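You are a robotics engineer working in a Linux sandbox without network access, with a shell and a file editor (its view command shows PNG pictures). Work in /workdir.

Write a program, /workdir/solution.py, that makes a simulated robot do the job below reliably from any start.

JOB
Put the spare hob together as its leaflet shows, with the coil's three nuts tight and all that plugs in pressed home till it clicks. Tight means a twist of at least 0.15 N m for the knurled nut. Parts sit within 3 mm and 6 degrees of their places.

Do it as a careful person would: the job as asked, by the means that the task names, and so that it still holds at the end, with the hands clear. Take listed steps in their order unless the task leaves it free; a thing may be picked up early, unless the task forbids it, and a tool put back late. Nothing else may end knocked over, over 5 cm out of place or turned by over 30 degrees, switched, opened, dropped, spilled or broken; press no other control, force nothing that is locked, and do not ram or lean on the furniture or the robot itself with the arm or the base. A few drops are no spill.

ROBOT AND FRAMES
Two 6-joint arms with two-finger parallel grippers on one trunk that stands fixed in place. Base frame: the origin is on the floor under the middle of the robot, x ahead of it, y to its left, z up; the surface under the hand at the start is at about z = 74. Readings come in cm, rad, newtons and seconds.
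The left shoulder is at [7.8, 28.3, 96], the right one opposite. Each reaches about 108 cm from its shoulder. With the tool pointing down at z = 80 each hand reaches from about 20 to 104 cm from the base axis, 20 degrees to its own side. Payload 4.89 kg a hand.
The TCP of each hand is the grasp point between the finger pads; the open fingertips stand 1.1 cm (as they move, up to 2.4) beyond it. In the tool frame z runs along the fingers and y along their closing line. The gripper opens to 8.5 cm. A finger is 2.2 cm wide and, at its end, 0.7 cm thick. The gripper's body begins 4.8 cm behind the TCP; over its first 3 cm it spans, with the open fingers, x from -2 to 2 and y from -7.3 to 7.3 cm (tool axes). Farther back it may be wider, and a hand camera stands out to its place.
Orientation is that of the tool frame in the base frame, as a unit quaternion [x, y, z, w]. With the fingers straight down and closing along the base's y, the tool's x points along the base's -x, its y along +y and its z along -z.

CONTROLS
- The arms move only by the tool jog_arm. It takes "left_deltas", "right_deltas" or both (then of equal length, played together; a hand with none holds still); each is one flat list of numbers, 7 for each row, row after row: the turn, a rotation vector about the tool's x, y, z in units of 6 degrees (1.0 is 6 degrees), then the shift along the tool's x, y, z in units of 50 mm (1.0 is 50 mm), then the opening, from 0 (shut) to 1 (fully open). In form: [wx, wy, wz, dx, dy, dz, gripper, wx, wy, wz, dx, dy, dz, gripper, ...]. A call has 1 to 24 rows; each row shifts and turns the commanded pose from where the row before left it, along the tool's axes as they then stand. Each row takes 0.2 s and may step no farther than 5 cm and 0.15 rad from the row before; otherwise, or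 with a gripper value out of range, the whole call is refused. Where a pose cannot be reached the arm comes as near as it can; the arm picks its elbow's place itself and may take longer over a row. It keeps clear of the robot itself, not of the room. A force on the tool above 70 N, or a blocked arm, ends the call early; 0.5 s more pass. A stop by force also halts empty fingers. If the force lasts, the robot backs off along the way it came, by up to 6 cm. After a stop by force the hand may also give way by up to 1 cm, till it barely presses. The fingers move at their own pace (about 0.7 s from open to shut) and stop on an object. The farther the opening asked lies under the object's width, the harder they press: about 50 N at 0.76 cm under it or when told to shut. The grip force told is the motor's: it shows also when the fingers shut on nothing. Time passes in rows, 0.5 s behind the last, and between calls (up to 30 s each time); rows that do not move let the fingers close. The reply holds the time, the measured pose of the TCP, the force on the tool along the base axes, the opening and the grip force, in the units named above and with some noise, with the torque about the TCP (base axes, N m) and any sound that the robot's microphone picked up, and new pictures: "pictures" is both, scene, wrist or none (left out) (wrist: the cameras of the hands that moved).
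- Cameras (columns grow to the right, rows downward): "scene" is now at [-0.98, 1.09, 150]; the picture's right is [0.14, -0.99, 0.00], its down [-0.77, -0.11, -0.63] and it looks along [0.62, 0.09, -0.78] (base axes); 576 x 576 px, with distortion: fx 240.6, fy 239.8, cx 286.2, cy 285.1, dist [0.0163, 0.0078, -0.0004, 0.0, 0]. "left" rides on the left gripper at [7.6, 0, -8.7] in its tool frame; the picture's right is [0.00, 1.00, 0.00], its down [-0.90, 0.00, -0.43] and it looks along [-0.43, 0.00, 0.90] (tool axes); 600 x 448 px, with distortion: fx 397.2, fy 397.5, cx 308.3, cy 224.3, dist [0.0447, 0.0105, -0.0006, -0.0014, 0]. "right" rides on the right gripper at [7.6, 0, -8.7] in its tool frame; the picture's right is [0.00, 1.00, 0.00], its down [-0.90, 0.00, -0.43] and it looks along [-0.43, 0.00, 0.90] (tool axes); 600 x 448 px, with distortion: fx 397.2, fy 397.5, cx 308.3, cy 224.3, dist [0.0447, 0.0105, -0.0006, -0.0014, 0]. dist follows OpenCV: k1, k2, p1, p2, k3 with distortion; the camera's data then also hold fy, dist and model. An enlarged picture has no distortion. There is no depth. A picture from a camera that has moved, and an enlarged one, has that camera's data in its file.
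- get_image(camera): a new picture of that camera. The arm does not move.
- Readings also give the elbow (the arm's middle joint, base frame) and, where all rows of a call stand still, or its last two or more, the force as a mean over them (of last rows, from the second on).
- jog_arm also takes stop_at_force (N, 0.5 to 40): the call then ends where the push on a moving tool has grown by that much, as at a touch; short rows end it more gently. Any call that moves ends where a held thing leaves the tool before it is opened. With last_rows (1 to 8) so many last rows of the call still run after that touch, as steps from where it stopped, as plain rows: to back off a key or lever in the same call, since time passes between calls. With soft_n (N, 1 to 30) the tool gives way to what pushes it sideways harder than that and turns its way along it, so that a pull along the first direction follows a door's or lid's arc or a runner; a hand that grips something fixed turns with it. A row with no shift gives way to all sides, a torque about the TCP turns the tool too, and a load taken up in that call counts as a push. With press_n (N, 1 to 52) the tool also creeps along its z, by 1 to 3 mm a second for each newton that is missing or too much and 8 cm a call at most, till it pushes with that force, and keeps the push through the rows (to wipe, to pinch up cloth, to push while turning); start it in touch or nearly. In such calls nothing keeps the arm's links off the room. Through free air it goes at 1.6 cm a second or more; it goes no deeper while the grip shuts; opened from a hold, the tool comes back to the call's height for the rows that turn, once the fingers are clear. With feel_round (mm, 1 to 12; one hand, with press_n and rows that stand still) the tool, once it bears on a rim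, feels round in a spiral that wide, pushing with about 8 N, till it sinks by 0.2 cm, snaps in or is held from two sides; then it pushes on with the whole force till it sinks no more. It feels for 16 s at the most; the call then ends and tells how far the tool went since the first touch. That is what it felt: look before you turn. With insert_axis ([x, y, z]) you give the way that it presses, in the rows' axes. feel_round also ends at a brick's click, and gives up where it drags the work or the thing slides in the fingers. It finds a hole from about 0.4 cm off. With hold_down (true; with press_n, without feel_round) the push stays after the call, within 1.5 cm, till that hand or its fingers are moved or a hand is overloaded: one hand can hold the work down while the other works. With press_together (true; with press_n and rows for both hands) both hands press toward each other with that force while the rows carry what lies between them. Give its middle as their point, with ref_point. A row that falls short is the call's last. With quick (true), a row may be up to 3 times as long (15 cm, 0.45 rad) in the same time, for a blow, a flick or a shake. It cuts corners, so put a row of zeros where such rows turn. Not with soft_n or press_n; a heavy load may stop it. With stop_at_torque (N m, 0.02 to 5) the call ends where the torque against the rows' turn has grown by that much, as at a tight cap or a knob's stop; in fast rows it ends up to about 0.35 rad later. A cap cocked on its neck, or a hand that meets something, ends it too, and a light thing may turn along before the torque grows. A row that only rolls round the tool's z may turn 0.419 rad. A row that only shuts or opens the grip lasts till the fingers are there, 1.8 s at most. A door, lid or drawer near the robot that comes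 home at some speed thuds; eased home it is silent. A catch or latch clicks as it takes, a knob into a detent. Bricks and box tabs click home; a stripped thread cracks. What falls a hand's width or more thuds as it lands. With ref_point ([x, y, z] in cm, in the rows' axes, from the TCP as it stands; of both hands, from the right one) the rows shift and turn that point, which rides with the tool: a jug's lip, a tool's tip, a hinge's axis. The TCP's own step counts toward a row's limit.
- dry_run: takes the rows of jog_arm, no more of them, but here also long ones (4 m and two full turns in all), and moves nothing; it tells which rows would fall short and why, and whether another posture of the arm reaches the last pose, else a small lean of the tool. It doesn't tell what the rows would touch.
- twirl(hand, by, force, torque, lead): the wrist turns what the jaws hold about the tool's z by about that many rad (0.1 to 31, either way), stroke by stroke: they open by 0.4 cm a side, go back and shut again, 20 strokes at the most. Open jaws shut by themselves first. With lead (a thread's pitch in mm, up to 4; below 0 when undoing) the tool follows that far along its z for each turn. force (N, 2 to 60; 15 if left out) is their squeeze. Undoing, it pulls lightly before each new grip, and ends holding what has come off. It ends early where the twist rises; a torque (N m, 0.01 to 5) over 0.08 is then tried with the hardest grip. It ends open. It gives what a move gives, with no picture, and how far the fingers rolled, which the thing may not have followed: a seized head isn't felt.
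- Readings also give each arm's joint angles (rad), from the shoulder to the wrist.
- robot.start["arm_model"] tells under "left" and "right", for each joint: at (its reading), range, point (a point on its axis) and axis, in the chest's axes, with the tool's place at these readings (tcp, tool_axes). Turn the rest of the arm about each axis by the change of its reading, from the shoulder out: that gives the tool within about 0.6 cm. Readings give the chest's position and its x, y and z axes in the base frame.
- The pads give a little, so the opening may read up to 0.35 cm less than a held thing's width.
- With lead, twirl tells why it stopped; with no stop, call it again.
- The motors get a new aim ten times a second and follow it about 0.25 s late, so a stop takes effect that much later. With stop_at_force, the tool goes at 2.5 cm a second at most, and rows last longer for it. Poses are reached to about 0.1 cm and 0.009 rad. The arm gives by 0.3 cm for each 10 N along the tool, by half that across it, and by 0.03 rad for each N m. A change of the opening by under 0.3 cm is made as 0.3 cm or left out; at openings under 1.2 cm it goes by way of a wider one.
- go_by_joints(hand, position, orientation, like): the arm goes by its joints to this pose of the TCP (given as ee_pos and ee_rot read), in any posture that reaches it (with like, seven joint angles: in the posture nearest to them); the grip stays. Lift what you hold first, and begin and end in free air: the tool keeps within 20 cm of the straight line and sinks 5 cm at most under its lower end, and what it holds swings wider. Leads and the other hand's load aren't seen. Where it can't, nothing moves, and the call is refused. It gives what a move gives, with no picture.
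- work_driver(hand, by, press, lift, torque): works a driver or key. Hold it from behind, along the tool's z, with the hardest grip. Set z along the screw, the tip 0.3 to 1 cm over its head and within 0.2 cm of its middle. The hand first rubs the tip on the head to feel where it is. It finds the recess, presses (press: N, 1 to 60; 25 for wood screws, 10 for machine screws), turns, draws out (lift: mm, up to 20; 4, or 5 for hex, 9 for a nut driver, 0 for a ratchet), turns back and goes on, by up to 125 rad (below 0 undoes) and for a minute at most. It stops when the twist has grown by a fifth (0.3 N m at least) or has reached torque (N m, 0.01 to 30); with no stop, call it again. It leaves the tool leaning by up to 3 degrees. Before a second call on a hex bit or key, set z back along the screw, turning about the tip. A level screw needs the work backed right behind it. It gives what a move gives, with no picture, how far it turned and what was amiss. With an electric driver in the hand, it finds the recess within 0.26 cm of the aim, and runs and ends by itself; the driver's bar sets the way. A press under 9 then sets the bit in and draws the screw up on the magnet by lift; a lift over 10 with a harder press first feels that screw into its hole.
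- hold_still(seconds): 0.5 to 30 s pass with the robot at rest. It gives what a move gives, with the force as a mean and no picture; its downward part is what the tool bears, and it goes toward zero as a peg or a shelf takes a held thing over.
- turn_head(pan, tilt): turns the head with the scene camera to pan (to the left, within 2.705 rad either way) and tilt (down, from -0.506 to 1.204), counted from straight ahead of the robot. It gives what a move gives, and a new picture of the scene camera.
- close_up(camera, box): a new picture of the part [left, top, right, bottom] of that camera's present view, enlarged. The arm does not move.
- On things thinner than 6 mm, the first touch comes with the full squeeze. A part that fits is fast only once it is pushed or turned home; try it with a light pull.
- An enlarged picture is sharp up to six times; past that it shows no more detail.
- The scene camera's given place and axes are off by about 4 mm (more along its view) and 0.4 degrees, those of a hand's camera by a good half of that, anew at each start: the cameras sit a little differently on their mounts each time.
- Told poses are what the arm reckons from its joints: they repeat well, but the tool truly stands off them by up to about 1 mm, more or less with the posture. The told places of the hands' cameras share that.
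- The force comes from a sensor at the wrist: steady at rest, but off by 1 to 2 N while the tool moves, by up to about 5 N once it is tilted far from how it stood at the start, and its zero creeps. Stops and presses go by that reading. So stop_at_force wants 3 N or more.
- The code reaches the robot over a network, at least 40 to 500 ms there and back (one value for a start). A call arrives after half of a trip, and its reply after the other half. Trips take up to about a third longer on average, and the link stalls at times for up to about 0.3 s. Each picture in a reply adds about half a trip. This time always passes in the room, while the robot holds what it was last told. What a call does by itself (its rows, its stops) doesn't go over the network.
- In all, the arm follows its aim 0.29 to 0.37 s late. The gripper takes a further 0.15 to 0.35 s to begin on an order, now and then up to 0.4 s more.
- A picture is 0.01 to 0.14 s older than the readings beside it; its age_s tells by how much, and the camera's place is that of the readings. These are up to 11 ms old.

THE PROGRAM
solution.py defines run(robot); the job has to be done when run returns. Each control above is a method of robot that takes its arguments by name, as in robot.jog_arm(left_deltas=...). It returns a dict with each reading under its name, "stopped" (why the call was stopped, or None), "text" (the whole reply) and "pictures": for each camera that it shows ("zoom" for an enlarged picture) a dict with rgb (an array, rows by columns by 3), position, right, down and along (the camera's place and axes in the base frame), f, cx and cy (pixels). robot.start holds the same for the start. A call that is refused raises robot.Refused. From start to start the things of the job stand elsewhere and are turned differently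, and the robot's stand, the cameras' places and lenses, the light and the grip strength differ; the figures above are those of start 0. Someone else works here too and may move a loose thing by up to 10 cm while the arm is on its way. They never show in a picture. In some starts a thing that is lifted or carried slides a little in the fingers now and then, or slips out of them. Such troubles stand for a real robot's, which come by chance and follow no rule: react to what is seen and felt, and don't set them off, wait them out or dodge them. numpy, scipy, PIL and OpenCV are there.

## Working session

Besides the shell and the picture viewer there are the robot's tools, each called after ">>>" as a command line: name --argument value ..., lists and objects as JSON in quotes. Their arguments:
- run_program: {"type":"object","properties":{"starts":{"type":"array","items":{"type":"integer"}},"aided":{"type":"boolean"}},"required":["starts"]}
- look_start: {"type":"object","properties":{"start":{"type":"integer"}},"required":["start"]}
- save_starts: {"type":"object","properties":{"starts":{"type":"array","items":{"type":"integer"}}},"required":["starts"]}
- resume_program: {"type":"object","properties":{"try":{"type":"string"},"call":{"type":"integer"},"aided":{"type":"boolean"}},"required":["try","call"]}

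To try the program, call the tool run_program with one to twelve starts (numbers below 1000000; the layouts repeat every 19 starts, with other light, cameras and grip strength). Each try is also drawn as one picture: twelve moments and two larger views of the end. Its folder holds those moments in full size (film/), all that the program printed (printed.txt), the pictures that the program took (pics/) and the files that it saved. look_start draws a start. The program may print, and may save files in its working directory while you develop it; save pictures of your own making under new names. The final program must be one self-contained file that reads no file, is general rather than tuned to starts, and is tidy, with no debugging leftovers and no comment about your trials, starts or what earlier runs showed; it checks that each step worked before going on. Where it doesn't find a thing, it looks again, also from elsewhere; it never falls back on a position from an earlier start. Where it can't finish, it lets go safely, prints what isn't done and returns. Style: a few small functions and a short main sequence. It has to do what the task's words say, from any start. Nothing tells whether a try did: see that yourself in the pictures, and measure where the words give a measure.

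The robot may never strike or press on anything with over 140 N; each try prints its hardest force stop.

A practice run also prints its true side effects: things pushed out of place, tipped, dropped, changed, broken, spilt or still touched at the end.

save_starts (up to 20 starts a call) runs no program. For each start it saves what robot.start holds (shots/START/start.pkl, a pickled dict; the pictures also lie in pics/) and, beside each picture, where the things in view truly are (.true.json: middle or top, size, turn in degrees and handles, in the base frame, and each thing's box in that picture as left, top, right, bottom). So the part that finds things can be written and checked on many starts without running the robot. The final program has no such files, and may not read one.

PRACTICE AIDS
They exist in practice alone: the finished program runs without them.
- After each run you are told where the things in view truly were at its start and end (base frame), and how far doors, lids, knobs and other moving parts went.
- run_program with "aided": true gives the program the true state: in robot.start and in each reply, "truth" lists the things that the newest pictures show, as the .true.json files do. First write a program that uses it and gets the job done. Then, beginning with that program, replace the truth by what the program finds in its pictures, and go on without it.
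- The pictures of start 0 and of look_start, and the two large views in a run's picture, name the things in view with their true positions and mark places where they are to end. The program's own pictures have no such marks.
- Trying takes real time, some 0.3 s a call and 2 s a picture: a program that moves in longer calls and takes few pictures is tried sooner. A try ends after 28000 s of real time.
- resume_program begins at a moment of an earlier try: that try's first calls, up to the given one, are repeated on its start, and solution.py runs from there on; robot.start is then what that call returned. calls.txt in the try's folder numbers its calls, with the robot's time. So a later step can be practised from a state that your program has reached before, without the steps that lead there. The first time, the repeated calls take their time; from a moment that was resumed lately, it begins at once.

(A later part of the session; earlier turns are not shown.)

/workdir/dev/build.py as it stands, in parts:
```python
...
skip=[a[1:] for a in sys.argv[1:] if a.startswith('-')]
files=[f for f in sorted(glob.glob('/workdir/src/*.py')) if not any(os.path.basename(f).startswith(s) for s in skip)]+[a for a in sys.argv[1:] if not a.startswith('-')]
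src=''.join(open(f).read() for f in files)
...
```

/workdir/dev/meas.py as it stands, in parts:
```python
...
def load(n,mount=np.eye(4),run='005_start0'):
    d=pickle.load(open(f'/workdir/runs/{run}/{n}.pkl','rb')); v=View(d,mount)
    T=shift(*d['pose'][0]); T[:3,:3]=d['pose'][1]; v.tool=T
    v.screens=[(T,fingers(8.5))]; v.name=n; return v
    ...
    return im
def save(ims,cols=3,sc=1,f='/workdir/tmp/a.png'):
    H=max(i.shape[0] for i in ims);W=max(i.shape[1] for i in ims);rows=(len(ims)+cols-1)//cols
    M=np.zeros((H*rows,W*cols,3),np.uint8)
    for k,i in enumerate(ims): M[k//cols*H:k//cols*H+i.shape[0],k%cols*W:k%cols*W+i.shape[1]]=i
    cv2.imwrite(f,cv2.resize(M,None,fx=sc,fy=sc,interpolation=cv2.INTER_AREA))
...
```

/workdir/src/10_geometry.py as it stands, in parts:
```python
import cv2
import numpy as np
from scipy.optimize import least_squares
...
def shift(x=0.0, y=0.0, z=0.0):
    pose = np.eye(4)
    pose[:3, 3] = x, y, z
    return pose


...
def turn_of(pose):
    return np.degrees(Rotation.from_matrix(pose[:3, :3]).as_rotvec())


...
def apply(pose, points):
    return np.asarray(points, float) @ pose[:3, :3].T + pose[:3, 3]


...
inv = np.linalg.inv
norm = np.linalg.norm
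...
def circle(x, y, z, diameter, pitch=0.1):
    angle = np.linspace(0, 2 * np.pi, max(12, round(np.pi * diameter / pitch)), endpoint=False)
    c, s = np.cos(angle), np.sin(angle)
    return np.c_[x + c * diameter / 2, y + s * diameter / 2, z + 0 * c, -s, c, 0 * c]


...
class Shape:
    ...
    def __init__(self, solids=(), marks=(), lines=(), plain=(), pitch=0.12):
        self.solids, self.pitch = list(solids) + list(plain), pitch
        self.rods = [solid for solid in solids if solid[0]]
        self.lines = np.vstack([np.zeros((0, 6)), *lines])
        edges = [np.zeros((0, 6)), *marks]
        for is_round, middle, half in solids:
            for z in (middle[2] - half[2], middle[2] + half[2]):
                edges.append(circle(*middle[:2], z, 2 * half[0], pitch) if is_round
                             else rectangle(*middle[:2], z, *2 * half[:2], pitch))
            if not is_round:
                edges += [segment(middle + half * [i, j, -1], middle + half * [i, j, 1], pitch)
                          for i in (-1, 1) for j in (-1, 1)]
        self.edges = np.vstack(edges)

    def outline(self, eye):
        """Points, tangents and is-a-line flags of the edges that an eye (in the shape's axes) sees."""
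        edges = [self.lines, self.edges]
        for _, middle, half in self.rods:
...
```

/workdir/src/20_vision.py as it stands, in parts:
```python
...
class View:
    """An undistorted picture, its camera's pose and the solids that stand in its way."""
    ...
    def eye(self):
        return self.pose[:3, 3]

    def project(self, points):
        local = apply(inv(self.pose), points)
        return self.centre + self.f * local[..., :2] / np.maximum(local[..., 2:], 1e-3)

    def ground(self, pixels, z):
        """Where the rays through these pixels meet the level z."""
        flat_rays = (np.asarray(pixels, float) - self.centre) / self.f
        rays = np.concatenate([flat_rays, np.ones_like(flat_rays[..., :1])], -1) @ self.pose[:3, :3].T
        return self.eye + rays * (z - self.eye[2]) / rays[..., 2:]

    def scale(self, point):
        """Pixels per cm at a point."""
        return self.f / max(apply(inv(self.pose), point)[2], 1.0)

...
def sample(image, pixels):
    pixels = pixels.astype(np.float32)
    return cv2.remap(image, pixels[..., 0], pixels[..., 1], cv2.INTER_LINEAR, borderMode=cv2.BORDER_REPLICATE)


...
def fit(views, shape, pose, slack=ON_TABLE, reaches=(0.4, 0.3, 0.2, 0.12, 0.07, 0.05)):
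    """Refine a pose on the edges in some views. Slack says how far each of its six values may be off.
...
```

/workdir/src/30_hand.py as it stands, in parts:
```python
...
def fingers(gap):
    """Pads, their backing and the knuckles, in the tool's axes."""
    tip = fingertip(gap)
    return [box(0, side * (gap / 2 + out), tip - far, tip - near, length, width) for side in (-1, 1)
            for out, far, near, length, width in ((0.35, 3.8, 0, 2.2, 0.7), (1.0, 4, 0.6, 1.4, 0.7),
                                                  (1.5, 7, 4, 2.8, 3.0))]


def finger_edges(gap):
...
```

>>> run_program --starts '[0,1,2,3,4,5,6,7,8,9,10,11]'

```text
start 0: the program ran to its end; ended at 43 s after 37 calls; force stops 0; side effects: none; picture: runs/008_start0/film.png
truly, at the start (base frame, cm): fan middle [67.8, -12.7, 74.7], turned 96.0 degrees; heat sink middle [92.6, -28.7, 75.2], turned -175.0 degrees; copper choke middle [47.6, 14.1, 74.7], turned -77.0 degrees; copper coil middle [82.4, -9.9, 74.9], turned -99.0 degrees; white spacer middle [50.2, -20.1, 75.4], turned -115.0 degrees; white spacer middle [84.5, -32.2, 75.4], turned -63.0 degrees; white spacer middle [82.5, -25.7, 75.4], turned 78.0 degrees; glass-topped cover middle [75.9, 46.7, 77.7], turned 87.0 degrees; black capacitor middle [87.8, 19.0, 74.8], turned 105.0 degrees; black capacitor middle [69.9, -23.6, 74.8], turned 40.0 degrees; blue relay middle [48.4, -26.1, 74.9], turned -9.0 degrees; yellow filter middle [49.8, -30.4, 74.6], turned 62.0 degrees; fuse middle [60.8, 47.8, 75.2], turned -90.0 degrees; control board middle [45.6, 25.2, 75.2], turned 45.0 degrees; knurled nut middle [59.7, -5.0, 74.7], turned -84.0 degrees; knurled nut middle [45.5, -8.3, 74.7], turned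 -143.0 degrees
truly, at the end (base frame, cm): fan middle [67.8, -12.7, 74.7], turned 96.0 degrees; heat sink middle [92.6, -28.7, 75.2], turned -175.0 degrees; copper choke middle [47.6, 14.1, 74.7], turned -77.0 degrees; copper coil middle [82.4, -9.9, 74.9], turned -99.0 degrees; white spacer middle [50.2, -20.1, 75.4], turned -115.0 degrees; white spacer middle [84.5, -32.2, 75.4], turned -63.0 degrees; white spacer middle [82.5, -25.7, 75.4], turned 78.0 degrees; glass-topped cover middle [75.9, 46.7, 77.7], turned 87.0 degrees; black capacitor middle [87.8, 19.0, 74.8], turned 105.0 degrees; black capacitor middle [69.9, -23.6, 74.8], turned 40.0 degrees; blue relay middle [48.4, -26.1, 74.9], turned -9.0 degrees; yellow filter middle [49.8, -30.4, 74.6], turned 62.0 degrees; fuse middle [60.8, 47.8, 75.2], turned -90.0 degrees; control board middle [45.6, 25.2, 75.2], turned 45.0 degrees; knurled nut middle [59.7, -5.0, 74.7], turned -84.0 degrees; knurled nut middle [45.5, -8.3, 74.7], turned -143.0 degrees

start 1: the program ran to its end; ended at 52 s after 37 calls; force stops 0; side effects: none; picture: runs/008_start1/film.png
truly, at the start (base frame, cm): fan middle [87.2, -20.9, 74.7], turned 0.0 degrees; heat sink middle [77.4, -15.5, 75.2], turned 72.0 degrees; copper choke middle [67.3, 15.2, 74.7], turned -35.0 degrees; copper coil middle [99.5, -8.6, 74.9], turned -92.0 degrees; white spacer middle [60.6, -2.5, 75.4], turned -32.0 degrees; white spacer middle [77.0, -6.7, 75.4], turned 137.0 degrees; white spacer middle [81.9, -8.5, 75.4], turned -12.0 degrees; glass-topped cover middle [94.5, 38.3, 77.7], turned 2.0 degrees; black capacitor middle [68.9, -32.3, 74.8], turned -123.0 degrees; black capacitor middle [86.4, -10.2,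 74.8], turned 162.0 degrees; blue relay middle [68.1, -22.0, 74.9], turned -160.0 degrees; yellow filter middle [81.1, -25.3, 74.6], turned 168.0 degrees; fuse middle [75.8, 47.8, 75.2], turned -90.0 degrees; control board middle [68.3, 3.7, 75.2], turned -88.0 degrees; knurled nut middle [74.7, -25.5, 74.7], turned -105.0 degrees; knurled nut middle [65.6, -14.6, 74.7], turned -96.0 degrees
truly, at the end (base frame, cm): fan middle [87.2, -20.9, 74.7], turned 0.0 degrees; heat sink middle [77.4, -15.5, 75.2], turned 72.0 degrees; copper choke middle [67.3, 15.2, 74.7], turned -35.0 degrees; copper coil middle [99.5, -8.6, 74.9], turned -92.0 degrees; white spacer middle [60.6, -2.5, 75.4], turned -32.0 degrees; white spacer middle [77.0, -6.7, 75.4], turned 137.0 degrees; white spacer middle [81.9, -8.5, 75.4], turned -12.0 degrees; glass-topped cover middle [94.5, 38.3, 77.7], turned 2.0 degrees; black capacitor middle [68.9, -32.3, 74.8], turned -123.0 degrees; black capacitor middle [86.4, -10.2, 74.8], turned 162.0 degrees; blue relay middle [68.1, -22.0, 74.9], turned -160.0 degrees; yellow filter middle [81.1, -25.3, 74.6], turned 168.0 degrees; fuse middle [75.8, 47.8, 75.2], turned -90.0 degrees; control board middle [68.3, 3.7, 75.2], turned -88.0 degrees; knurled nut middle [74.7, -25.5, 74.7], turned -105.0 degrees; knurled nut middle [65.6, -14.6, 74.7], turned -96.0 degrees

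start 2: the program ran to its end; ended at 40 s after 37 calls; force stops 0; side effects: none; picture: runs/008_start2/film.png
truly, at the start (base frame, cm): fan middle [83.9, -24.9, 74.7], turned -72.0 degrees; heat sink middle [84.5, -32.2, 75.2], turned 161.0 degrees; copper choke middle [56.1, 6.1, 74.7], turned 156.0 degrees; copper coil middle [87.9, -8.0, 74.9], turned -80.0 degrees; white spacer middle [72.5, -0.2, 75.4], turned 146.0 degrees; white spacer middle [59.7, -40.8, 75.4], turned -163.0 degrees; white spacer middle [72.5, -14.0, 75.4], turned -27.0 degrees; glass-topped cover middle [82.4, 43.1, 77.7], turned -109.0 degrees; black capacitor middle [54.8, -12.2, 74.8], turned 48.0 degrees; black capacitor middle [69.3, -8.4, 74.8], turned -21.0 degrees; blue relay middle [94.8, -24.5, 74.9], turned 57.0 degrees; yellow filter middle [64.4, -13.8, 74.6], turned -17.0 degrees; fuse middle [65.8, 47.8, 75.2], turned -90.0 degrees; control board middle [50.7, 20.1, 75.2], turned -81.0 degrees; knurled nut middle [63.9, -21.7, 74.7], turned 165.0 degrees; knurled nut middle [70.8, -19.6, 74.7], turned -176.0 degrees
truly, at the end (base frame, cm): fan middle [83.9, -24.9, 74.7], turned -72.0 degrees; heat sink middle [84.5, -32.2, 75.2], turned 161.0 degrees; copper choke middle [56.1, 6.1, 74.7], turned 156.0 degrees; copper coil middle [87.9, -8.0, 74.9], turned -80.0 degrees; white spacer middle [72.5, -0.2, 75.4], turned 146.0 degrees; white spacer middle [59.7, -40.8, 75.4], turned -163.0 degrees; white spacer middle [72.5, -14.0, 75.4], turned -27.0 degrees; glass-topped cover middle [82.4, 43.1, 77.7], turned -109.0 degrees; black capacitor middle [54.8, -12.2, 74.8], turned 48.0 degrees; black capacitor middle [69.3, -8.4, 74.8],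 turned -21.0 degrees; blue relay middle [94.8, -24.5, 74.9], turned 57.0 degrees; yellow filter middle [64.4, -13.8, 74.6], turned -17.0 degrees; fuse middle [65.8, 47.8, 75.2], turned -90.0 degrees; control board middle [50.7, 20.1, 75.2], turned -81.0 degrees; knurled nut middle [63.9, -21.7, 74.7], turned 165.0 degrees; knurled nut middle [70.8, -19.6, 74.7], turned -176.0 degrees

start 3: the program ran to its end; ended at 47 s after 37 calls; force stops 0; side effects: none; picture: runs/008_start3/film.png
truly, at the start (base frame, cm): fan middle [84.8, 6.7, 74.7], turned -75.0 degrees; heat sink middle [61.1, -7.3, 75.2], turned 145.0 degrees; copper choke middle [67.7, -34.8, 74.7], turned -7.0 degrees; copper coil middle [75.8, -12.2, 74.9], turned -96.0 degrees; white spacer middle [57.0, -15.0, 75.4], turned -111.0 degrees; white spacer middle [50.7, 1.2, 75.4], turned 125.0 degrees; white spacer middle [50.7, 17.0, 75.4], turned -53.0 degrees; glass-topped cover middle [73.3, 36.2, 77.7], turned 91.0 degrees; black capacitor middle [89.6, -17.7, 74.8], turned -41.0 degrees; black capacitor middle [55.7, -25.5, 74.8], turned -159.0 degrees; blue relay middle [41.3, -37.4, 74.9], turned -121.0 degrees; yellow filter middle [46.9, -19.7, 74.6], turned 41.0 degrees; fuse middle [55.8, 47.8, 75.2], turned -90.0 degrees; control board middle [62.8, 54.7, 75.2], turned 157.0 degrees; knurled nut middle [52.9, -12.5, 74.7], turned 143.0 degrees; knurled nut middle [60.5, -23.8, 74.7], turned -148.0 degrees
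truly, at the end (base frame, cm): fan middle [84.8, 6.7, 74.7], turned -75.0 degrees; heat sink middle [61.1, -7.3, 75.2], turned 145.0 degrees; copper choke middle [67.7, -34.8, 74.7], turned -7.0 degrees; copper coil middle [75.8, -12.2, 74.9], turned -96.0 degrees; white spacer middle [57.0, -15.0, 75.4], turned -111.0 degrees; white spacer middle [50.7, 1.2, 75.4], turned 125.0 degrees; white spacer middle [50.7, 17.0, 75.4], turned -53.0 degrees; glass-topped cover middle [73.3, 36.2, 77.7], turned 91.0 degrees; black capacitor middle [89.6, -17.7, 74.8], turned -41.0 degrees; black capacitor middle [55.7, -25.5, 74.8], turned -159.0 degrees; blue relay middle [41.3, -37.4, 74.9], turned -121.0 degrees; yellow filter middle [46.9, -19.7, 74.6], turned 41.0 degrees; fuse middle [55.8, 47.8, 75.2], turned -90.0 degrees; control board middle [62.8, 54.7, 75.2], turned 157.0 degrees; knurled nut middle [52.9, -12.5, 74.7], turned 143.0 degrees; knurled nut middle [60.5, -23.8, 74.7], turned -148.0 degrees

start 4: the program ran to its end; ended at 39 s after 37 calls; force stops 0; side effects: none; picture: runs/008_start4/film.png
truly, at the start (base frame, cm): fan middle [73.0, -9.9, 74.7], turned 122.0 degrees; heat sink middle [80.1, -33.3, 75.2], turned 68.0 degrees; copper choke middle [62.5, -7.3, 74.7], turned 111.0 degrees; copper coil middle [88.5, -7.8, 74.9], turned -95.0 degrees; white spacer middle [59.2, 10.3, 75.4], turned 168.0 degrees; white spacer middle [75.3, -1.4, 75.4], turned 132.0 degrees; white spacer middle [62.4, -26.3, 75.4], turned 34.0 degrees; glass-topped cover middle [78.9, 43.3, 77.7], turned -175.0 degrees; black capacitor middle [84.0, -21.3, 74.8], turned 158.0 degrees; black capacitor middle [67.2, -20.2, 74.8], turned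 -18.0 degrees; blue relay middle [66.2, -12.6, 74.9], turned -95.0 degrees; yellow filter middle [48.1, -24.9, 74.6], turned -92.0 degrees; fuse middle [65.8, 47.8, 75.2], turned -90.0 degrees; control board middle [47.9, 34.7, 75.2], turned 164.0 degrees; knurled nut middle [103.0, -18.5, 74.7], turned 38.0 degrees; knurled nut middle [54.2, 17.5, 74.7], turned 46.0 degrees
truly, at the end (base frame, cm): fan middle [73.0, -9.9, 74.7], turned 122.0 degrees; heat sink middle [80.1, -33.3, 75.2], turned 68.0 degrees; copper choke middle [62.5, -7.3, 74.7], turned 111.0 degrees; copper coil middle [88.5, -7.8, 74.9], turned -95.0 degrees; white spacer middle [59.2, 10.3, 75.4], turned 168.0 degrees; white spacer middle [75.3, -1.4, 75.4], turned 132.0 degrees; white spacer middle [62.4, -26.3, 75.4], turned 34.0 degrees; glass-topped cover middle [78.9, 43.3, 77.7], turned -175.0 degrees; black capacitor middle [84.0, -21.3, 74.8], turned 158.0 degrees; black capacitor middle [67.2, -20.2, 74.8], turned -18.0 degrees; blue relay middle [66.2, -12.6, 74.9], turned -95.0 degrees; yellow filter middle [48.1, -24.9, 74.6], turned -92.0 degrees; fuse middle [65.8, 47.8, 75.2], turned -90.0 degrees; control board middle [47.9, 34.7, 75.2], turned 164.0 degrees; knurled nut middle [54.2, 17.5, 74.7], turned 46.0 degrees; knurled nut middle [54.1, -13.7, 74.7], turned -108.0 degrees

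start 5: the program ran to its end; ended at 39 s after 37 calls; force stops 0; side effects: none; picture: runs/008_start5/film.png
truly, at the start (base frame, cm): fan middle [91.2, -29.5, 74.7], turned 104.0 degrees; heat sink middle [40.9, -26.5, 75.2], turned 94.0 degrees; copper choke middle [62.8, -19.3, 74.7], turned 110.0 degrees; copper coil middle [78.3, -8.6, 74.9], turned -93.0 degrees; white spacer middle [70.5, -27.4, 75.4], turned -69.0 degrees; white spacer middle [43.3, -12.3, 75.4], turned 62.0 degrees; white spacer middle [50.1, 6.4, 75.4], turned 91.0 degrees; glass-topped cover middle [72.9, 44.6, 77.7], turned -91.0 degrees; black capacitor middle [65.2, -3.8, 74.8], turned 13.0 degrees; black capacitor middle [69.0, -34.4, 74.8], turned -75.0 degrees; blue relay middle [51.9, 2.2, 74.9], turned -36.0 degrees; yellow filter middle [59.9, -12.1, 74.6], turned 141.0 degrees; fuse middle [55.8, 47.8, 75.2], turned -90.0 degrees; control board middle [41.1, 17.5, 75.2], turned -57.0 degrees; knurled nut middle [66.4, 28.2, 74.7], turned 16.0 degrees; knurled nut middle [82.1, 23.3, 74.7], turned -105.0 degrees
truly, at the end (base frame, cm): fan middle [91.2, -29.5, 74.7], turned 104.0 degrees; heat sink middle [40.9, -26.5, 75.2], turned 94.0 degrees; copper choke middle [62.8, -19.3, 74.7], turned 110.0 degrees; copper coil middle [78.3, -8.6, 74.9], turned -93.0 degrees; white spacer middle [70.5, -27.4, 75.4], turned -69.0 degrees; white spacer middle [43.3, -12.3, 75.4], turned 62.0 degrees; white spacer middle [50.1, 6.4, 75.4], turned 91.0 degrees; glass-topped cover middle [72.9, 44.6, 77.7], turned -91.0 degrees; black capacitor middle [65.2, -3.8, 74.8], turned 13.0 degrees; black capacitor middle [69.0, -34.4, 74.8], turned -75.0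 degrees; blue relay middle [51.9, 2.2, 74.9], turned -36.0 degrees; yellow filter middle [59.9, -12.1, 74.6], turned 141.0 degrees; fuse middle [55.8, 47.8, 75.2], turned -90.0 degrees; control board middle [41.1, 17.5, 75.2], turned -57.0 degrees; knurled nut middle [66.4, 28.2, 74.7], turned 16.0 degrees; knurled nut middle [82.1, 23.3, 74.7], turned -105.0 degrees
right 35 -45 None 0.40812360168411804

start 6: the program ran to its end; ended at 58 s after 37 calls; force stops 0; side effects: none; picture: runs/008_start6/film.png
truly, at the start (base frame, cm): fan middle [73.7, -19.7, 74.7], turned -148.0 degrees; heat sink middle [65.6, -28.8, 75.2], turned -7.0 degrees; copper choke middle [53.5, 18.2, 74.7], turned -96.0 degrees; copper coil middle [88.5, -12.2, 74.9], turned -91.0 degrees; white spacer middle [76.4, -10.0, 75.4], turned 12.0 degrees; white spacer middle [46.4, -32.8, 75.4], turned 82.0 degrees; white spacer middle [65.8, 0.2, 75.4], turned 130.0 degrees; glass-topped cover middle [82.6, 43.6, 77.7], turned -106.0 degrees; black capacitor middle [55.4, -11.1, 74.8], turned 142.0 degrees; black capacitor middle [53.5, -0.7, 74.8], turned -10.0 degrees; blue relay middle [59.3, -2.9, 74.9], turned -38.0 degrees; yellow filter middle [73.7, -35.1, 74.6], turned -112.0 degrees; fuse middle [65.8, 47.8, 75.2], turned -90.0 degrees; control board middle [59.6, 43.5, 75.2], turned 60.0 degrees; knurled nut middle [57.5, 9.9, 74.7], turned -118.0 degrees; knurled nut middle [84.6, -23.9, 74.7], turned -171.0 degrees
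truly, at the end (base frame, cm): fan middle [73.7, -19.7, 74.7], turned -148.0 degrees; heat sink middle [65.6, -28.8, 75.2], turned -7.0 degrees; copper choke middle [53.5, 18.2, 74.7], turned -96.0 degrees; copper coil middle [88.5, -12.2, 74.9], turned -91.0 degrees; white spacer middle [76.4, -10.0, 75.4], turned 12.0 degrees; white spacer middle [46.4, -32.8, 75.4], turned 82.0 degrees; white spacer middle [65.8, 0.2, 75.4], turned 130.0 degrees; glass-topped cover middle [82.6, 43.6, 77.7], turned -106.0 degrees; black capacitor middle [55.4, -11.1, 74.8], turned 142.0 degrees; black capacitor middle [53.5, -0.7, 74.8], turned -10.0 degrees; blue relay middle [59.3, -2.9, 74.9], turned -38.0 degrees; yellow filter middle [73.7, -35.1, 74.6], turned -112.0 degrees; fuse middle [65.8, 47.8, 75.2], turned -90.0 degrees; control board middle [59.6, 43.5, 75.2], turned 60.0 degrees; knurled nut middle [57.5, 9.9, 74.7], turned -118.0 degrees; knurled nut middle [84.6, -23.9, 74.7], turned -171.0 degrees

start 7: the program ran to its end; ended at 48 s after 37 calls; force stops 0; side effects: none; picture: runs/008_start7/film.png
truly, at the start (base frame, cm): fan middle [65.4, -5.9, 74.7], turned -148.0 degrees; heat sink middle [53.4, -15.6, 75.2], turned 71.0 degrees; copper choke middle [60.7, -25.1, 74.7], turned -59.0 degrees; copper coil middle [89.9, -7.2, 74.9], turned -89.0 degrees; white spacer middle [77.8, -22.2, 75.4], turned 151.0 degrees; white spacer middle [55.3, -4.3, 75.4], turned 50.0 degrees; white spacer middle [94.9, -23.2, 75.4], turned 33.0 degrees; glass-topped cover middle [83.0, 39.5, 77.7], turned -90.0 degrees; black capacitor middle [68.5, -26.9, 74.8], turned -39.0 degrees; black capacitor middle [88.9, -31.1, 74.8], turned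 -3.0 degrees; blue relay middle [57.9, 19.9, 74.9], turned 157.0 degrees; yellow filter middle [87.7, -24.1, 74.6], turned 143.0 degrees; fuse middle [65.8, 47.8, 75.2], turned -90.0 degrees; control board middle [76.0, 54.7, 75.2], turned 164.0 degrees; knurled nut middle [68.1, 27.0, 74.7], turned 102.0 degrees; knurled nut middle [78.5, -16.7, 74.7], turned 50.0 degrees
truly, at the end (base frame, cm): fan middle [65.4, -5.9, 74.7], turned -148.0 degrees; heat sink middle [53.4, -15.6, 75.2], turned 71.0 degrees; copper choke middle [60.7, -25.1, 74.7], turned -59.0 degrees; copper coil middle [89.9, -7.2, 74.9], turned -89.0 degrees; white spacer middle [77.8, -22.2, 75.4], turned 151.0 degrees; white spacer middle [55.3, -4.3, 75.4], turned 50.0 degrees; white spacer middle [94.9, -23.2, 75.4], turned 33.0 degrees; glass-topped cover middle [83.0, 39.5, 77.7], turned -90.0 degrees; black capacitor middle [68.5, -26.9, 74.8], turned -39.0 degrees; black capacitor middle [88.9, -31.1, 74.8], turned -3.0 degrees; blue relay middle [57.9, 19.9, 74.9], turned 157.0 degrees; yellow filter middle [87.7, -24.1, 74.6], turned 143.0 degrees; fuse middle [65.8, 47.8, 75.2], turned -90.0 degrees; control board middle [76.0, 54.7, 75.2], turned 164.0 degrees; knurled nut middle [68.1, 27.0, 74.7], turned 102.0 degrees; knurled nut middle [78.5, -16.7, 74.7], turned 50.0 degrees

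start 8: the program ran to its end; ended at 44 s after 37 calls; force stops 0; side effects: none; picture: runs/008_start8/film.png
truly, at the start (base frame, cm): fan middle [89.5, -19.8, 74.7], turned 165.0 degrees; heat sink middle [50.7, 10.0, 75.2], turned -155.0 degrees; copper choke middle [58.6, 15.7, 74.7], turned -173.0 degrees; copper coil middle [80.1, -2.2, 74.9], turned -73.0 degrees; white spacer middle [62.6, -15.0, 75.4], turned -116.0 degrees; white spacer middle [98.0, -15.6, 75.4], turned 38.0 degrees; white spacer middle [58.5, 2.1, 75.4], turned 169.0 degrees; glass-topped cover middle [90.5, 51.8, 77.7], turned 2.0 degrees; black capacitor middle [55.7, -3.3, 74.8], turned 81.0 degrees; black capacitor middle [57.6, -12.0, 74.8], turned -3.0 degrees; blue relay middle [60.1, 29.6, 74.9], turned -9.0 degrees; yellow filter middle [68.3, -25.0, 74.6], turned 142.0 degrees; fuse middle [70.8, 57.8, 75.2], turned -90.0 degrees; control board middle [68.4, 41.5, 75.2], turned -5.0 degrees; knurled nut middle [99.6, 6.1, 74.7], turned -140.0 degrees; knurled nut middle [96.9, 12.4, 74.7], turned -98.0 degrees
truly, at the end (base frame, cm): fan middle [89.5, -19.8, 74.7], turned 165.0 degrees; heat sink middle [50.7, 10.0, 75.2], turned -155.0 degrees; copper choke middle [58.6, 15.7, 74.7], turned -173.0 degrees; copper coil middle [80.1, -2.2, 74.9], turned -73.0 degrees; white spacer middle [62.6, -15.0, 75.4], turned -116.0 degrees; white spacer middle [98.0, -15.6, 75.4], turned 38.0 degrees; white spacer middle [58.5, 2.1, 75.4], turned 169.0 degrees; glass-topped cover middle [90.5, 51.8, 77.7], turned 2.0 degrees; black capacitor middle [55.7, -3.3, 74.8], turned 81.0 degrees; black capacitor middle [57.6, -12.0, 74.8], turned -3.0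 degrees; blue relay middle [60.1, 29.6, 74.9], turned -9.0 degrees; yellow filter middle [68.3, -25.0, 74.6], turned 142.0 degrees; fuse middle [70.8, 57.8, 75.2], turned -90.0 degrees; control board middle [68.4, 41.5, 75.2], turned -5.0 degrees; knurled nut middle [96.9, 12.4, 74.7], turned -98.0 degrees; knurled nut middle [81.5, -24.4, 74.7], turned 5.0 degrees

start 9: the program ran to its end; ended at 55 s after 37 calls; force stops 0; side effects: none; picture: runs/008_start9/film.png
truly, at the start (base frame, cm): fan middle [97.5, -27.7, 74.7], turned 119.0 degrees; heat sink middle [55.5, -29.7, 75.2], turned -176.0 degrees; copper choke middle [67.9, 31.4, 74.7], turned 65.0 degrees; copper coil middle [93.8, -9.4, 74.9], turned -89.0 degrees; white spacer middle [75.5, -24.5, 75.4], turned -37.0 degrees; white spacer middle [67.1, -17.1, 75.4], turned -114.0 degrees; white spacer middle [64.4, -23.5, 75.4], turned 136.0 degrees; glass-topped cover middle [88.1, 42.8, 77.7], turned -73.0 degrees; black capacitor middle [83.8, -22.9, 74.8], turned 133.0 degrees; black capacitor middle [80.7, -29.3, 74.8], turned -62.0 degrees; blue relay middle [100.0, 4.4, 74.9], turned 156.0 degrees; yellow filter middle [55.4, -5.0, 74.6], turned 158.0 degrees; fuse middle [70.8, 47.8, 75.2], turned -90.0 degrees; control board middle [57.0, 35.2, 75.2], turned -107.0 degrees; knurled nut middle [74.7, -18.9, 74.7], turned -39.0 degrees; knurled nut middle [71.1, -25.9, 74.7], turned -79.0 degrees
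truly, at the end (base frame, cm): fan middle [97.5, -27.7, 74.7], turned 119.0 degrees; heat sink middle [55.5, -29.7, 75.2], turned -176.0 degrees; copper choke middle [67.9, 31.4, 74.7], turned 65.0 degrees; copper coil middle [93.8, -9.4, 74.9], turned -89.0 degrees; white spacer middle [75.5, -24.5, 75.4], turned -37.0 degrees; white spacer middle [67.1, -17.1, 75.4], turned -114.0 degrees; white spacer middle [64.4, -23.5, 75.4], turned 136.0 degrees; glass-topped cover middle [88.1, 42.8, 77.7], turned -73.0 degrees; black capacitor middle [83.8, -22.9, 74.8], turned 133.0 degrees; black capacitor middle [80.7, -29.3, 74.8], turned -62.0 degrees; blue relay middle [100.0, 4.4, 74.9], turned 156.0 degrees; yellow filter middle [55.4, -5.0, 74.6], turned 158.0 degrees; fuse middle [70.8, 47.8, 75.2], turned -90.0 degrees; control board middle [57.0, 35.2, 75.2], turned -107.0 degrees; knurled nut middle [74.7, -18.9, 74.7], turned -39.0 degrees; knurled nut middle [71.1, -25.9, 74.7], turned -79.0 degrees

start 10: the program ran to its end; ended at 45 s after 37 calls; force stops 0; side effects: none; picture: runs/008_start10/film.png
truly, at the start (base frame, cm): fan middle [82.3, -27.1, 74.7], turned 114.0 degrees; heat sink middle [55.4, -22.0, 75.2], turned -16.0 degrees; copper choke middle [95.0, 6.9, 74.7], turned -29.0 degrees; copper coil middle [88.5, -9.2, 74.9], turned -90.0 degrees; white spacer middle [101.5, -30.2, 75.4], turned -104.0 degrees; white spacer middle [55.9, -30.9, 75.4], turned -155.0 degrees; white spacer middle [78.5, -4.6, 75.4], turned 129.0 degrees; glass-topped cover middle [81.3, 38.7, 77.7], turned -100.0 degrees; black capacitor middle [65.5, -3.7, 74.8], turned 7.0 degrees; black capacitor middle [73.1, -23.3, 74.8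], turned -95.0 degrees; blue relay middle [59.7, 15.8, 74.9], turned 17.0 degrees; yellow filter middle [67.3, -11.5, 74.6], turned 24.0 degrees; fuse middle [65.8, 47.8, 75.2], turned -90.0 degrees; control board middle [57.1, 25.6, 75.2], turned 114.0 degrees; knurled nut middle [77.1, -9.8, 74.7], turned 169.0 degrees; knurled nut middle [99.5, -18.7, 74.7], turned 145.0 degrees
truly, at the end (base frame, cm): fan middle [82.3, -27.1, 74.7], turned 114.0 degrees; heat sink middle [55.4, -22.0, 75.2], turned -16.0 degrees; copper choke middle [95.0, 6.9, 74.7], turned -29.0 degrees; copper coil middle [88.5, -9.2, 74.9], turned -90.0 degrees; white spacer middle [55.9, -30.9, 75.4], turned -155.0 degrees; white spacer middle [78.5, -4.6, 75.4], turned 129.0 degrees; glass-topped cover middle [81.3, 38.7, 77.7], turned -100.0 degrees; black capacitor middle [65.5, -3.7, 74.8], turned 7.0 degrees; black capacitor middle [73.1, -23.3, 74.8], turned -95.0 degrees; blue relay middle [59.7, 15.8, 74.9], turned 17.0 degrees; yellow filter middle [67.3, -11.5, 74.6], turned 24.0 degrees; fuse middle [65.8, 47.8, 75.2], turned -90.0 degrees; control board middle [57.1, 25.6, 75.2], turned 114.0 degrees; knurled nut middle [58.6, 2.7, 74.7], turned -178.0 degrees; hob knob middle [53.6, -10.3, 74.9], turned 153.0 degrees; red fibre washer middle [65.0, -45.7, 74.4], turned -90.0 degrees

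start 11: the program ran to its end; ended at 41 s after 37 calls; force stops 0; side effects: none; picture: runs/008_start11/film.png
truly, at the start (base frame, cm): fan middle [40.7, -25.6, 74.7], turned -112.0 degrees; heat sink middle [67.0, -4.7, 75.2], turned 47.0 degrees; copper choke middle [57.9, -26.1, 74.7], turned -100.0 degrees; copper coil middle [83.9, -11.0, 74.9], turned -90.0 degrees; white spacer middle [71.6, -32.7, 75.4], turned -177.0 degrees; white spacer middle [60.4, -4.3, 75.4], turned 131.0 degrees; white spacer middle [73.9, -5.3, 75.4], turned -177.0 degrees; glass-topped cover middle [79.9, 41.8, 77.7], turned 169.0 degrees; black capacitor middle [52.8, 22.7, 74.8], turned -14.0 degrees; black capacitor middle [59.2, -18.3, 74.8], turned 117.0 degrees; blue relay middle [67.0, -18.1, 74.9], turned -142.0 degrees; yellow filter middle [47.3, 13.1, 74.6], turned 5.0 degrees; fuse middle [60.8, 47.8, 75.2], turned -90.0 degrees; control board middle [54.5, 34.6, 75.2], turned 150.0 degrees; knurled nut middle [56.8, 9.4, 74.7], turned 80.0 degrees; knurled nut middle [88.8, 3.9, 74.7], turned -23.0 degrees
truly, at the end (base frame, cm): fan middle [40.7, -25.6, 74.7], turned -112.0 degrees; heat sink middle [67.0, -4.7, 75.2], turned 47.0 degrees; copper choke middle [57.9, -26.1, 74.7], turned -100.0 degrees; copper coil middle [83.9, -11.0, 74.9], turned -90.0 degrees; white spacer middle [71.6, -32.7, 75.4], turned -177.0 degrees; white spacer middle [60.4, -4.3, 75.4], turned 131.0 degrees; white spacer middle [73.9, -5.3, 75.4], turned -177.0 degrees; glass-topped cover middle [79.9, 41.8, 77.7], turned 169.0 degrees; black capacitor middle [52.8, 22.7, 74.8], turned -14.0 degrees; black capacitor middle [59.2, -18.3, 74.8],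 turned 117.0 degrees; blue relay middle [67.0, -18.1, 74.9], turned -142.0 degrees; yellow filter middle [47.3, 13.1, 74.6], turned 5.0 degrees; fuse middle [60.8, 47.8, 75.2], turned -90.0 degrees; control board middle [54.5, 34.6, 75.2], turned 150.0 degrees; knurled nut middle [56.8, 9.4, 74.7], turned 80.0 degrees; knurled nut middle [49.7, 17.9, 74.7], turned 16.0 degrees
```

```bash
cd /workdir && cat > dev/off.py <<'E'
import sys,glob,pickle,os,time,json
for f in sorted(glob.glob('/workdir/src/*.py')): exec(compile(open(f).read(),f,'exec'))
np.set_printoptions(precision=3,suppress=True,linewidth=170)
def mkview(d,mount=np.eye(4)):
    T=d['told']; v=View(dict(right=T[:3,0],down=T[:3,1],along=T[:3,2],position=T[:3,3],f=d['f'],cx=d['centre'][0],cy=d['centre'][1],rgb=d['rgb']),mount,[(d['tool'],fingers(d['gap']))])
    v.tool,v.gap,v.side,v.name=d['tool'],d['gap'],d['side'],d['name']; return v
def sweep(s): return [mkview(d) for d in pickle.load(open(sorted(glob.glob(f'/workdir/runs/*_start{s}/sweep.pkl'))[-1],'rb'))]
def draw(v,items=(),gamma=.75,text=None):
    im=(255*(np.clip(v.rgb[:,:,::-1],0,255)/255.)**gamma).astype(np.uint8).copy()
    for sh,T in items:
        for u in v.outline(sh,T)[1]: cv2.circle(im,tuple((u*16).astype(int)),13,(255,0,255),-1,cv2.LINE_AA,4)
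    cv2.putText(im,text or getattr(v,'name',''),(4,14),0,.45,(0,255,255),1)
    return im
def save(ims,cols=3,sc=1,f='/workdir/tmp/a.png'):
    H=max(i.shape[0] for i in ims);W=max(i.shape[1] for i in ims);rows=(len(ims)+cols-1)//cols
    M=np.zeros((H*rows,W*cols,3),np.uint8)
    for k,i in enumerate(ims): M[k//cols*H:k//cols*H+i.shape[0],k%cols*W:k%cols*W+i.shape[1]]=i if i.ndim==3 else i[...,None]
    cv2.imwrite(f,cv2.resize(M,None,fx=sc,fy=sc,interpolation=cv2.INTER_AREA))
E
python3 - <<'E'
exec(open('/workdir/dev/off.py').read())
vs=sweep(9)
save([draw(v) for v in vs if v.name=='sw']+[draw(vs[0])],4,.8)
E
```

```text
(no output)
```

View /workdir/tmp/a.png

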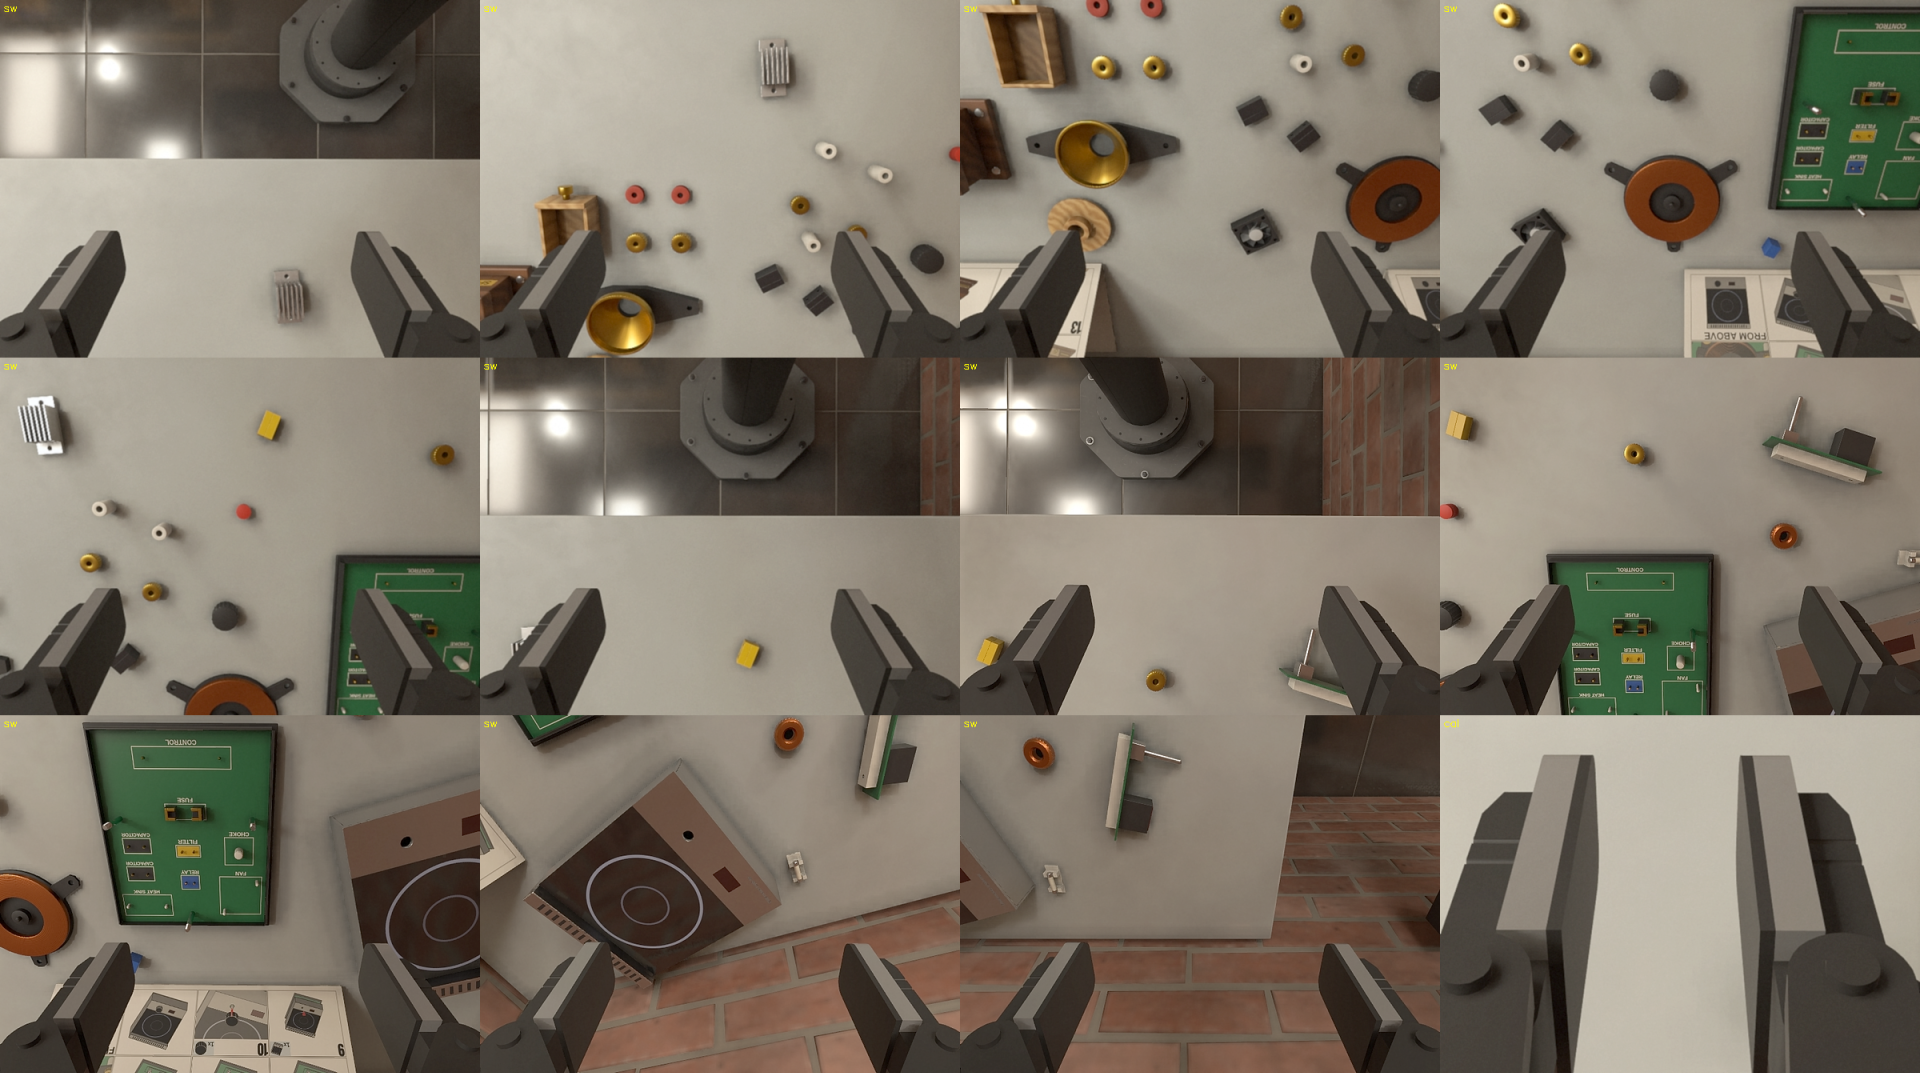

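```bash
cd /workdir && cat >> src/20_vision.py <<'E'


def search(view, shape, poses, radius, step=0.12):
    """The best of some poses, each slid by up to radius in x and y, and how well its edges lie on the picture's."""
    outlines = [view.outline(shape, pose) for pose in poses]
    outlines = [(pose, *outline[1:3]) for pose, outline in zip(poses, outlines) if len(outline[0]) > 8]
    if not outlines:
        return poses[0], 0.0
    centre = apply(outlines[0][0], shape.middle)
    span = int(radius / step)
    half = span + int(1.3 * shape.radius / step) + 8
    axis = np.arange(-half, half + 1) * step
    plane = np.stack(np.broadcast_arrays(axis[:, None], axis, 0.0), -1) + centre
    tones = sample(view.tones(max(0.8, 0.7 * step * view.scale(centre))), view.project(plane))
    slopes = np.stack(np.gradient(tones, axis=(0, 1)), -1)
    angles = np.arange(8) * np.pi / 8
    across = np.array([norm(slopes @ np.float32([np.cos(a), np.sin(a)]), axis=2) for a in angles])
    evidence = np.clip((across - np.roll(across, 4, 0)) / 0.08, 0, 1) ** 0.7
    best = (poses[0], 0.0)
    for pose, pixels, normals in outlines:
        spots = view.ground(pixels, centre[2])
        along = view.ground(pixels + normals[:, ::-1] * [1, -1], centre[2]) - spots
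        facing = np.round(np.arctan2(along[:, 0], -along[:, 1]) * 8 / np.pi).astype(int) % 8
        corners = np.clip(np.round((spots - centre)[:, :2] / step).astype(int) + half - span, 0, 2 * (half - span))
        votes = sum(evidence[k, i:i + 2 * span + 1, j:j + 2 * span + 1] for k, (i, j) in zip(facing, corners))
        if votes.max() / len(spots) > best[1]:
            slide = (np.array(np.unravel_index(votes.argmax(), votes.shape)) - span) * step
            best = (shift(*slide) @ pose, votes.max() / len(spots))
    return best
E
python3 - <<'E'
import re
p='/workdir/src/10_geometry.py'; s=open(p).read()
s=s.replace("""        self.edges = np.vstack(edges)

    def outline""","""        self.edges = np.vstack(edges)
        self.middle = (self.edges[:, :3].min(0) + self.edges[:, :3].max(0)) / 2
        self.radius = norm(self.edges[:, :3] - self.middle, axis=1).max()

    def outline""")
open(p,'w').write(s)
p='/workdir/src/20_vision.py'; s=open(p).read()
s=s.replace("""    def project(self, points):""","""    def within(self, frame):
        \"\"\"The same view in the axes of another frame.\"\"\"
        other = copy.copy(self)
        other.pose = inv(frame) @ self.pose
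        other.screens = [(inv(frame) @ pose, solids) for pose, solids in self.screens]
        return other

    def project(self, points):""")
open(p,'w').write(s)
p='/workdir/src/10_geometry.py'; s=open(p).read()
s=s.replace("import cv2\n","import copy\n\nimport cv2\n",1)
open(p,'w').write(s)
E
cat > tmp/c1.py <<'E'
exec(open('/workdir/dev/off.py').read())
def joint_fit(vs,shapes,pose,slack,reaches):
    # views in tool frame, each with own shape
    return fit(list(zip(vs,shapes)),pose,slack,reaches)
import itertools
ims=[]
for s in range(12):
    vs=[v for v in sweep(s) if v.name=='cal']
    for side in('left','right'):
        out=[]
        for v in [v for v in vs if v.side==side]:
            w=v.within(v.tool); w.screens=[]; sh=finger_edges(v.gap)
            t=time.time()
            T,sc=search(w,sh,[shift(z=z) for z in np.arange(-.6,.61,.1)],.7,.04)
            T2,s2=fit([w],sh,T,np.array([.3,.3,.3,.6,.6,.6]),(.08,.06,.05,.04))
            out.append(f"{T2[:3,3].round(2)} {turn_of(T2).round(2)} {sc:.2f} {s2:.2f}")
            if s in(1,5): ims.append(draw(w,[(sh,T2)]))
        print(s,side,' | '.join(out))
save(ims,4,.7)
E
python3 tmp/c1.py
```

```text
0 left [ 0.14  0.16 -0.42] [ 0.06 -0.14 -0.08] 0.96 0.96 | [ 0.08  0.17 -0.35] [ 0.11 -0.06 -0.11] 0.98 1.00 | [ 0.06  0.16 -0.32] [ 0.13  0.07 -0.11] 0.98 0.99
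0 right [ 0.27 -0.32 -0.28] [ 0.12 -0.02  0.05] 0.95 0.97 | [ 0.26 -0.32 -0.22] [ 0.12 -0.2   0.03] 0.94 0.99 | [ 0.22 -0.33 -0.15] [ 0.17 -0.15  0.02] 0.93 0.99
1 left [ 0.13 -0.03  0.06] [ 0.08 -0.07  0.02] 0.99 0.99 | [ 0.1  -0.03  0.08] [0.08 0.03 0.03] 0.99 1.00 | [ 0.11 -0.04  0.07] [0.09 0.09 0.03] 0.99 1.00
1 right [ 0.08 -0.05 -0.17] [-0.13 -0.03 -0.02] 0.99 1.00 | [ 0.06 -0.05 -0.14] [-0.14  0.07 -0.01] 1.00 1.00 | [ 0.07 -0.05 -0.15] [-0.12  0.14  0.01] 0.99 0.99
2 left [ 0.26  0.11 -0.23] [ 0.15 -0.24 -0.12] 0.95 0.98 | [ 0.24  0.11 -0.21] [ 0.18 -0.16 -0.12] 0.97 1.00 | [ 0.24  0.1  -0.21] [ 0.19 -0.11 -0.14] 0.94 0.99
2 right [ 0.38 -0.18 -0.15] [ 0.01 -0.15  0.27] 0.97 0.99 | [ 0.36 -0.18 -0.11] [-0.01 -0.03  0.31] 0.95 0.99 | [ 0.3  -0.19 -0.03] [0.   0.17 0.32] 0.96 0.99
3 left [ 0.22 -0.15  0.01] [-0.09 -0.23  0.05] 0.95 0.99 | [ 0.2  -0.15  0.05] [-0.1  -0.13  0.06] 0.96 0.99 | [ 0.21 -0.15  0.03] [-0.1  -0.07  0.07] 0.94 1.00
3 right [ 0.09 -0.01 -0.14] [-0.07 -0.05  0.  ] 0.99 0.98 | [ 0.04 -0.01 -0.1 ] [-0.08 -0.21  0.11] 0.98 0.99 | [ 0.02 -0.01 -0.06] [-0.11 -0.1  -0.  ] 0.97 0.97
4 left [ 0.23  0.18 -0.07] [-0.14 -0.05  0.1 ] 0.99 0.99 | [ 0.21  0.17 -0.04] [-0.15  0.05  0.14] 0.98 0.99 | [ 0.22  0.17 -0.04] [-0.15  0.15  0.13] 0.99 1.00
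4 right [-0.23  0.03 -0.04] [-0.13 -0.24 -0.05] 0.96 0.98 | [-0.24  0.03 -0.03] [-0.13 -0.23 -0.04] 0.96 0.98 | [-0.22  0.03 -0.05] [-0.12 -0.21 -0.02] 0.96 0.97
5 left [ 0.07  0.2  -0.36] [-0.01 -0.11 -0.06] 0.90 0.94 | [ 0.04  0.2  -0.33] [-0.01 -0.19 -0.05] 0.96 0.99 | [ 0.05  0.19 -0.33] [-0.02 -0.1  -0.05] 0.95 0.98
5 right [-0.07  0.18  0.08] [-0.08 -0.06  0.04] 0.99 1.00 | [-0.07  0.18  0.08] [-0.08 -0.01  0.05] 0.98 1.00 | [-0.1   0.17  0.12] [-0.08  0.16  0.05] 0.98 0.99
6 left [-0.22 -0.14  0.18] [-0.09 -0.2   0.09] 0.99 0.99 | [-0.26 -0.14  0.27] [-0.09 -0.02  0.09] 0.97 1.00 | [-0.26 -0.14  0.25] [-0.09  0.03  0.12] 0.96 1.00
6 right [ 0.27  0.16 -0.21] [ 0.07 -0.15  0.13] 0.98 0.99 | [ 0.26  0.16 -0.19] [ 0.07 -0.29  0.14] 0.98 1.00 | [ 0.26  0.16 -0.2 ] [ 0.15 -0.28  0.14] 0.94 0.99
7 left [-0.02  0.03 -0.17] [ 0.12 -0.16  0.05] 0.99 1.00 | [-0.03  0.03 -0.15] [ 0.13 -0.09  0.05] 0.99 1.00 | [-0.04  0.03 -0.14] [ 0.12 -0.    0.02] 0.99 0.99
7 right [ 0.12  0.03 -0.05] [-0.08 -0.08  0.05] 0.99 0.97 | [0.05 0.03 0.03] [-0.07 -0.03 -0.13] 0.99 0.99 | [0.03 0.03 0.06] [-0.02  0.06 -0.08] 0.99 0.98
8 left [0.11 0.07 0.3 ] [-0.14 -0.09 -0.07] 0.99 0.99 | [0.08 0.07 0.35] [-0.16  0.04 -0.08] 0.99 1.00 | [0.08 0.07 0.34] [-0.09  0.09 -0.01] 0.99 0.99
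8 right [-0.11  0.21  0.08] [ 0.04 -0.22  0.02] 0.98 0.99 | [-0.13  0.21  0.1 ] [ 0.04 -0.16  0.03] 0.98 1.00 | [-0.1   0.2   0.09] [ 0.04 -0.15  0.  ] 0.97 0.99
9 left [ 0.2   0.19 -0.37] [-0.26 -0.19  0.11] 0.99 0.99 | [ 0.17  0.18 -0.32] [-0.28 -0.15  0.12] 0.98 1.00 | [ 0.18  0.18 -0.35] [-0.28 -0.14  0.15] 0.95 0.99
9 right [ 0.09 -0.29 -0.3 ] [-0.13 -0.16  0.12] 0.97 0.98 | [ 0.04 -0.3  -0.24] [-0.14 -0.16  0.24] 0.92 0.99 | [ 0.05 -0.3  -0.27] [-0.14 -0.06  0.12] 0.93 0.99
10 left [ 0.46  0.16 -0.43] [0.06 0.11 0.19] 0.98 0.99 | [ 0.45  0.15 -0.41] [0.07 0.17 0.21] 0.94 0.99 | [ 0.46  0.15 -0.43] [-0.    0.16  0.09] 0.92 0.98
10 right [-0.1  -0.01  0.33] [-0.   -0.21  0.23] 0.99 0.99 | [-0.11 -0.01  0.35] [ 0.   -0.18  0.24] 0.99 0.99 | [-0.1  -0.01  0.34] [-0.01 -0.15  0.23] 0.95 0.96
11 left [ 0.32 -0.14 -0.38] [ 0.11 -0.11  0.23] 0.96 0.97 | [ 0.28 -0.14 -0.3 ] [ 0.1  -0.26  0.17] 0.96 0.99 | [ 0.28 -0.15 -0.29] [ 0.13 -0.27  0.19] 0.93 0.97
11 right [-0.1  -0.15  0.24] [ 0.1  -0.2   0.03] 0.98 1.00 | [-0.12 -0.15  0.28] [ 0.1  -0.08  0.04] 0.99 1.00 | [-0.09 -0.15  0.24] [ 0.11 -0.14  0.04] 0.99 0.99
```

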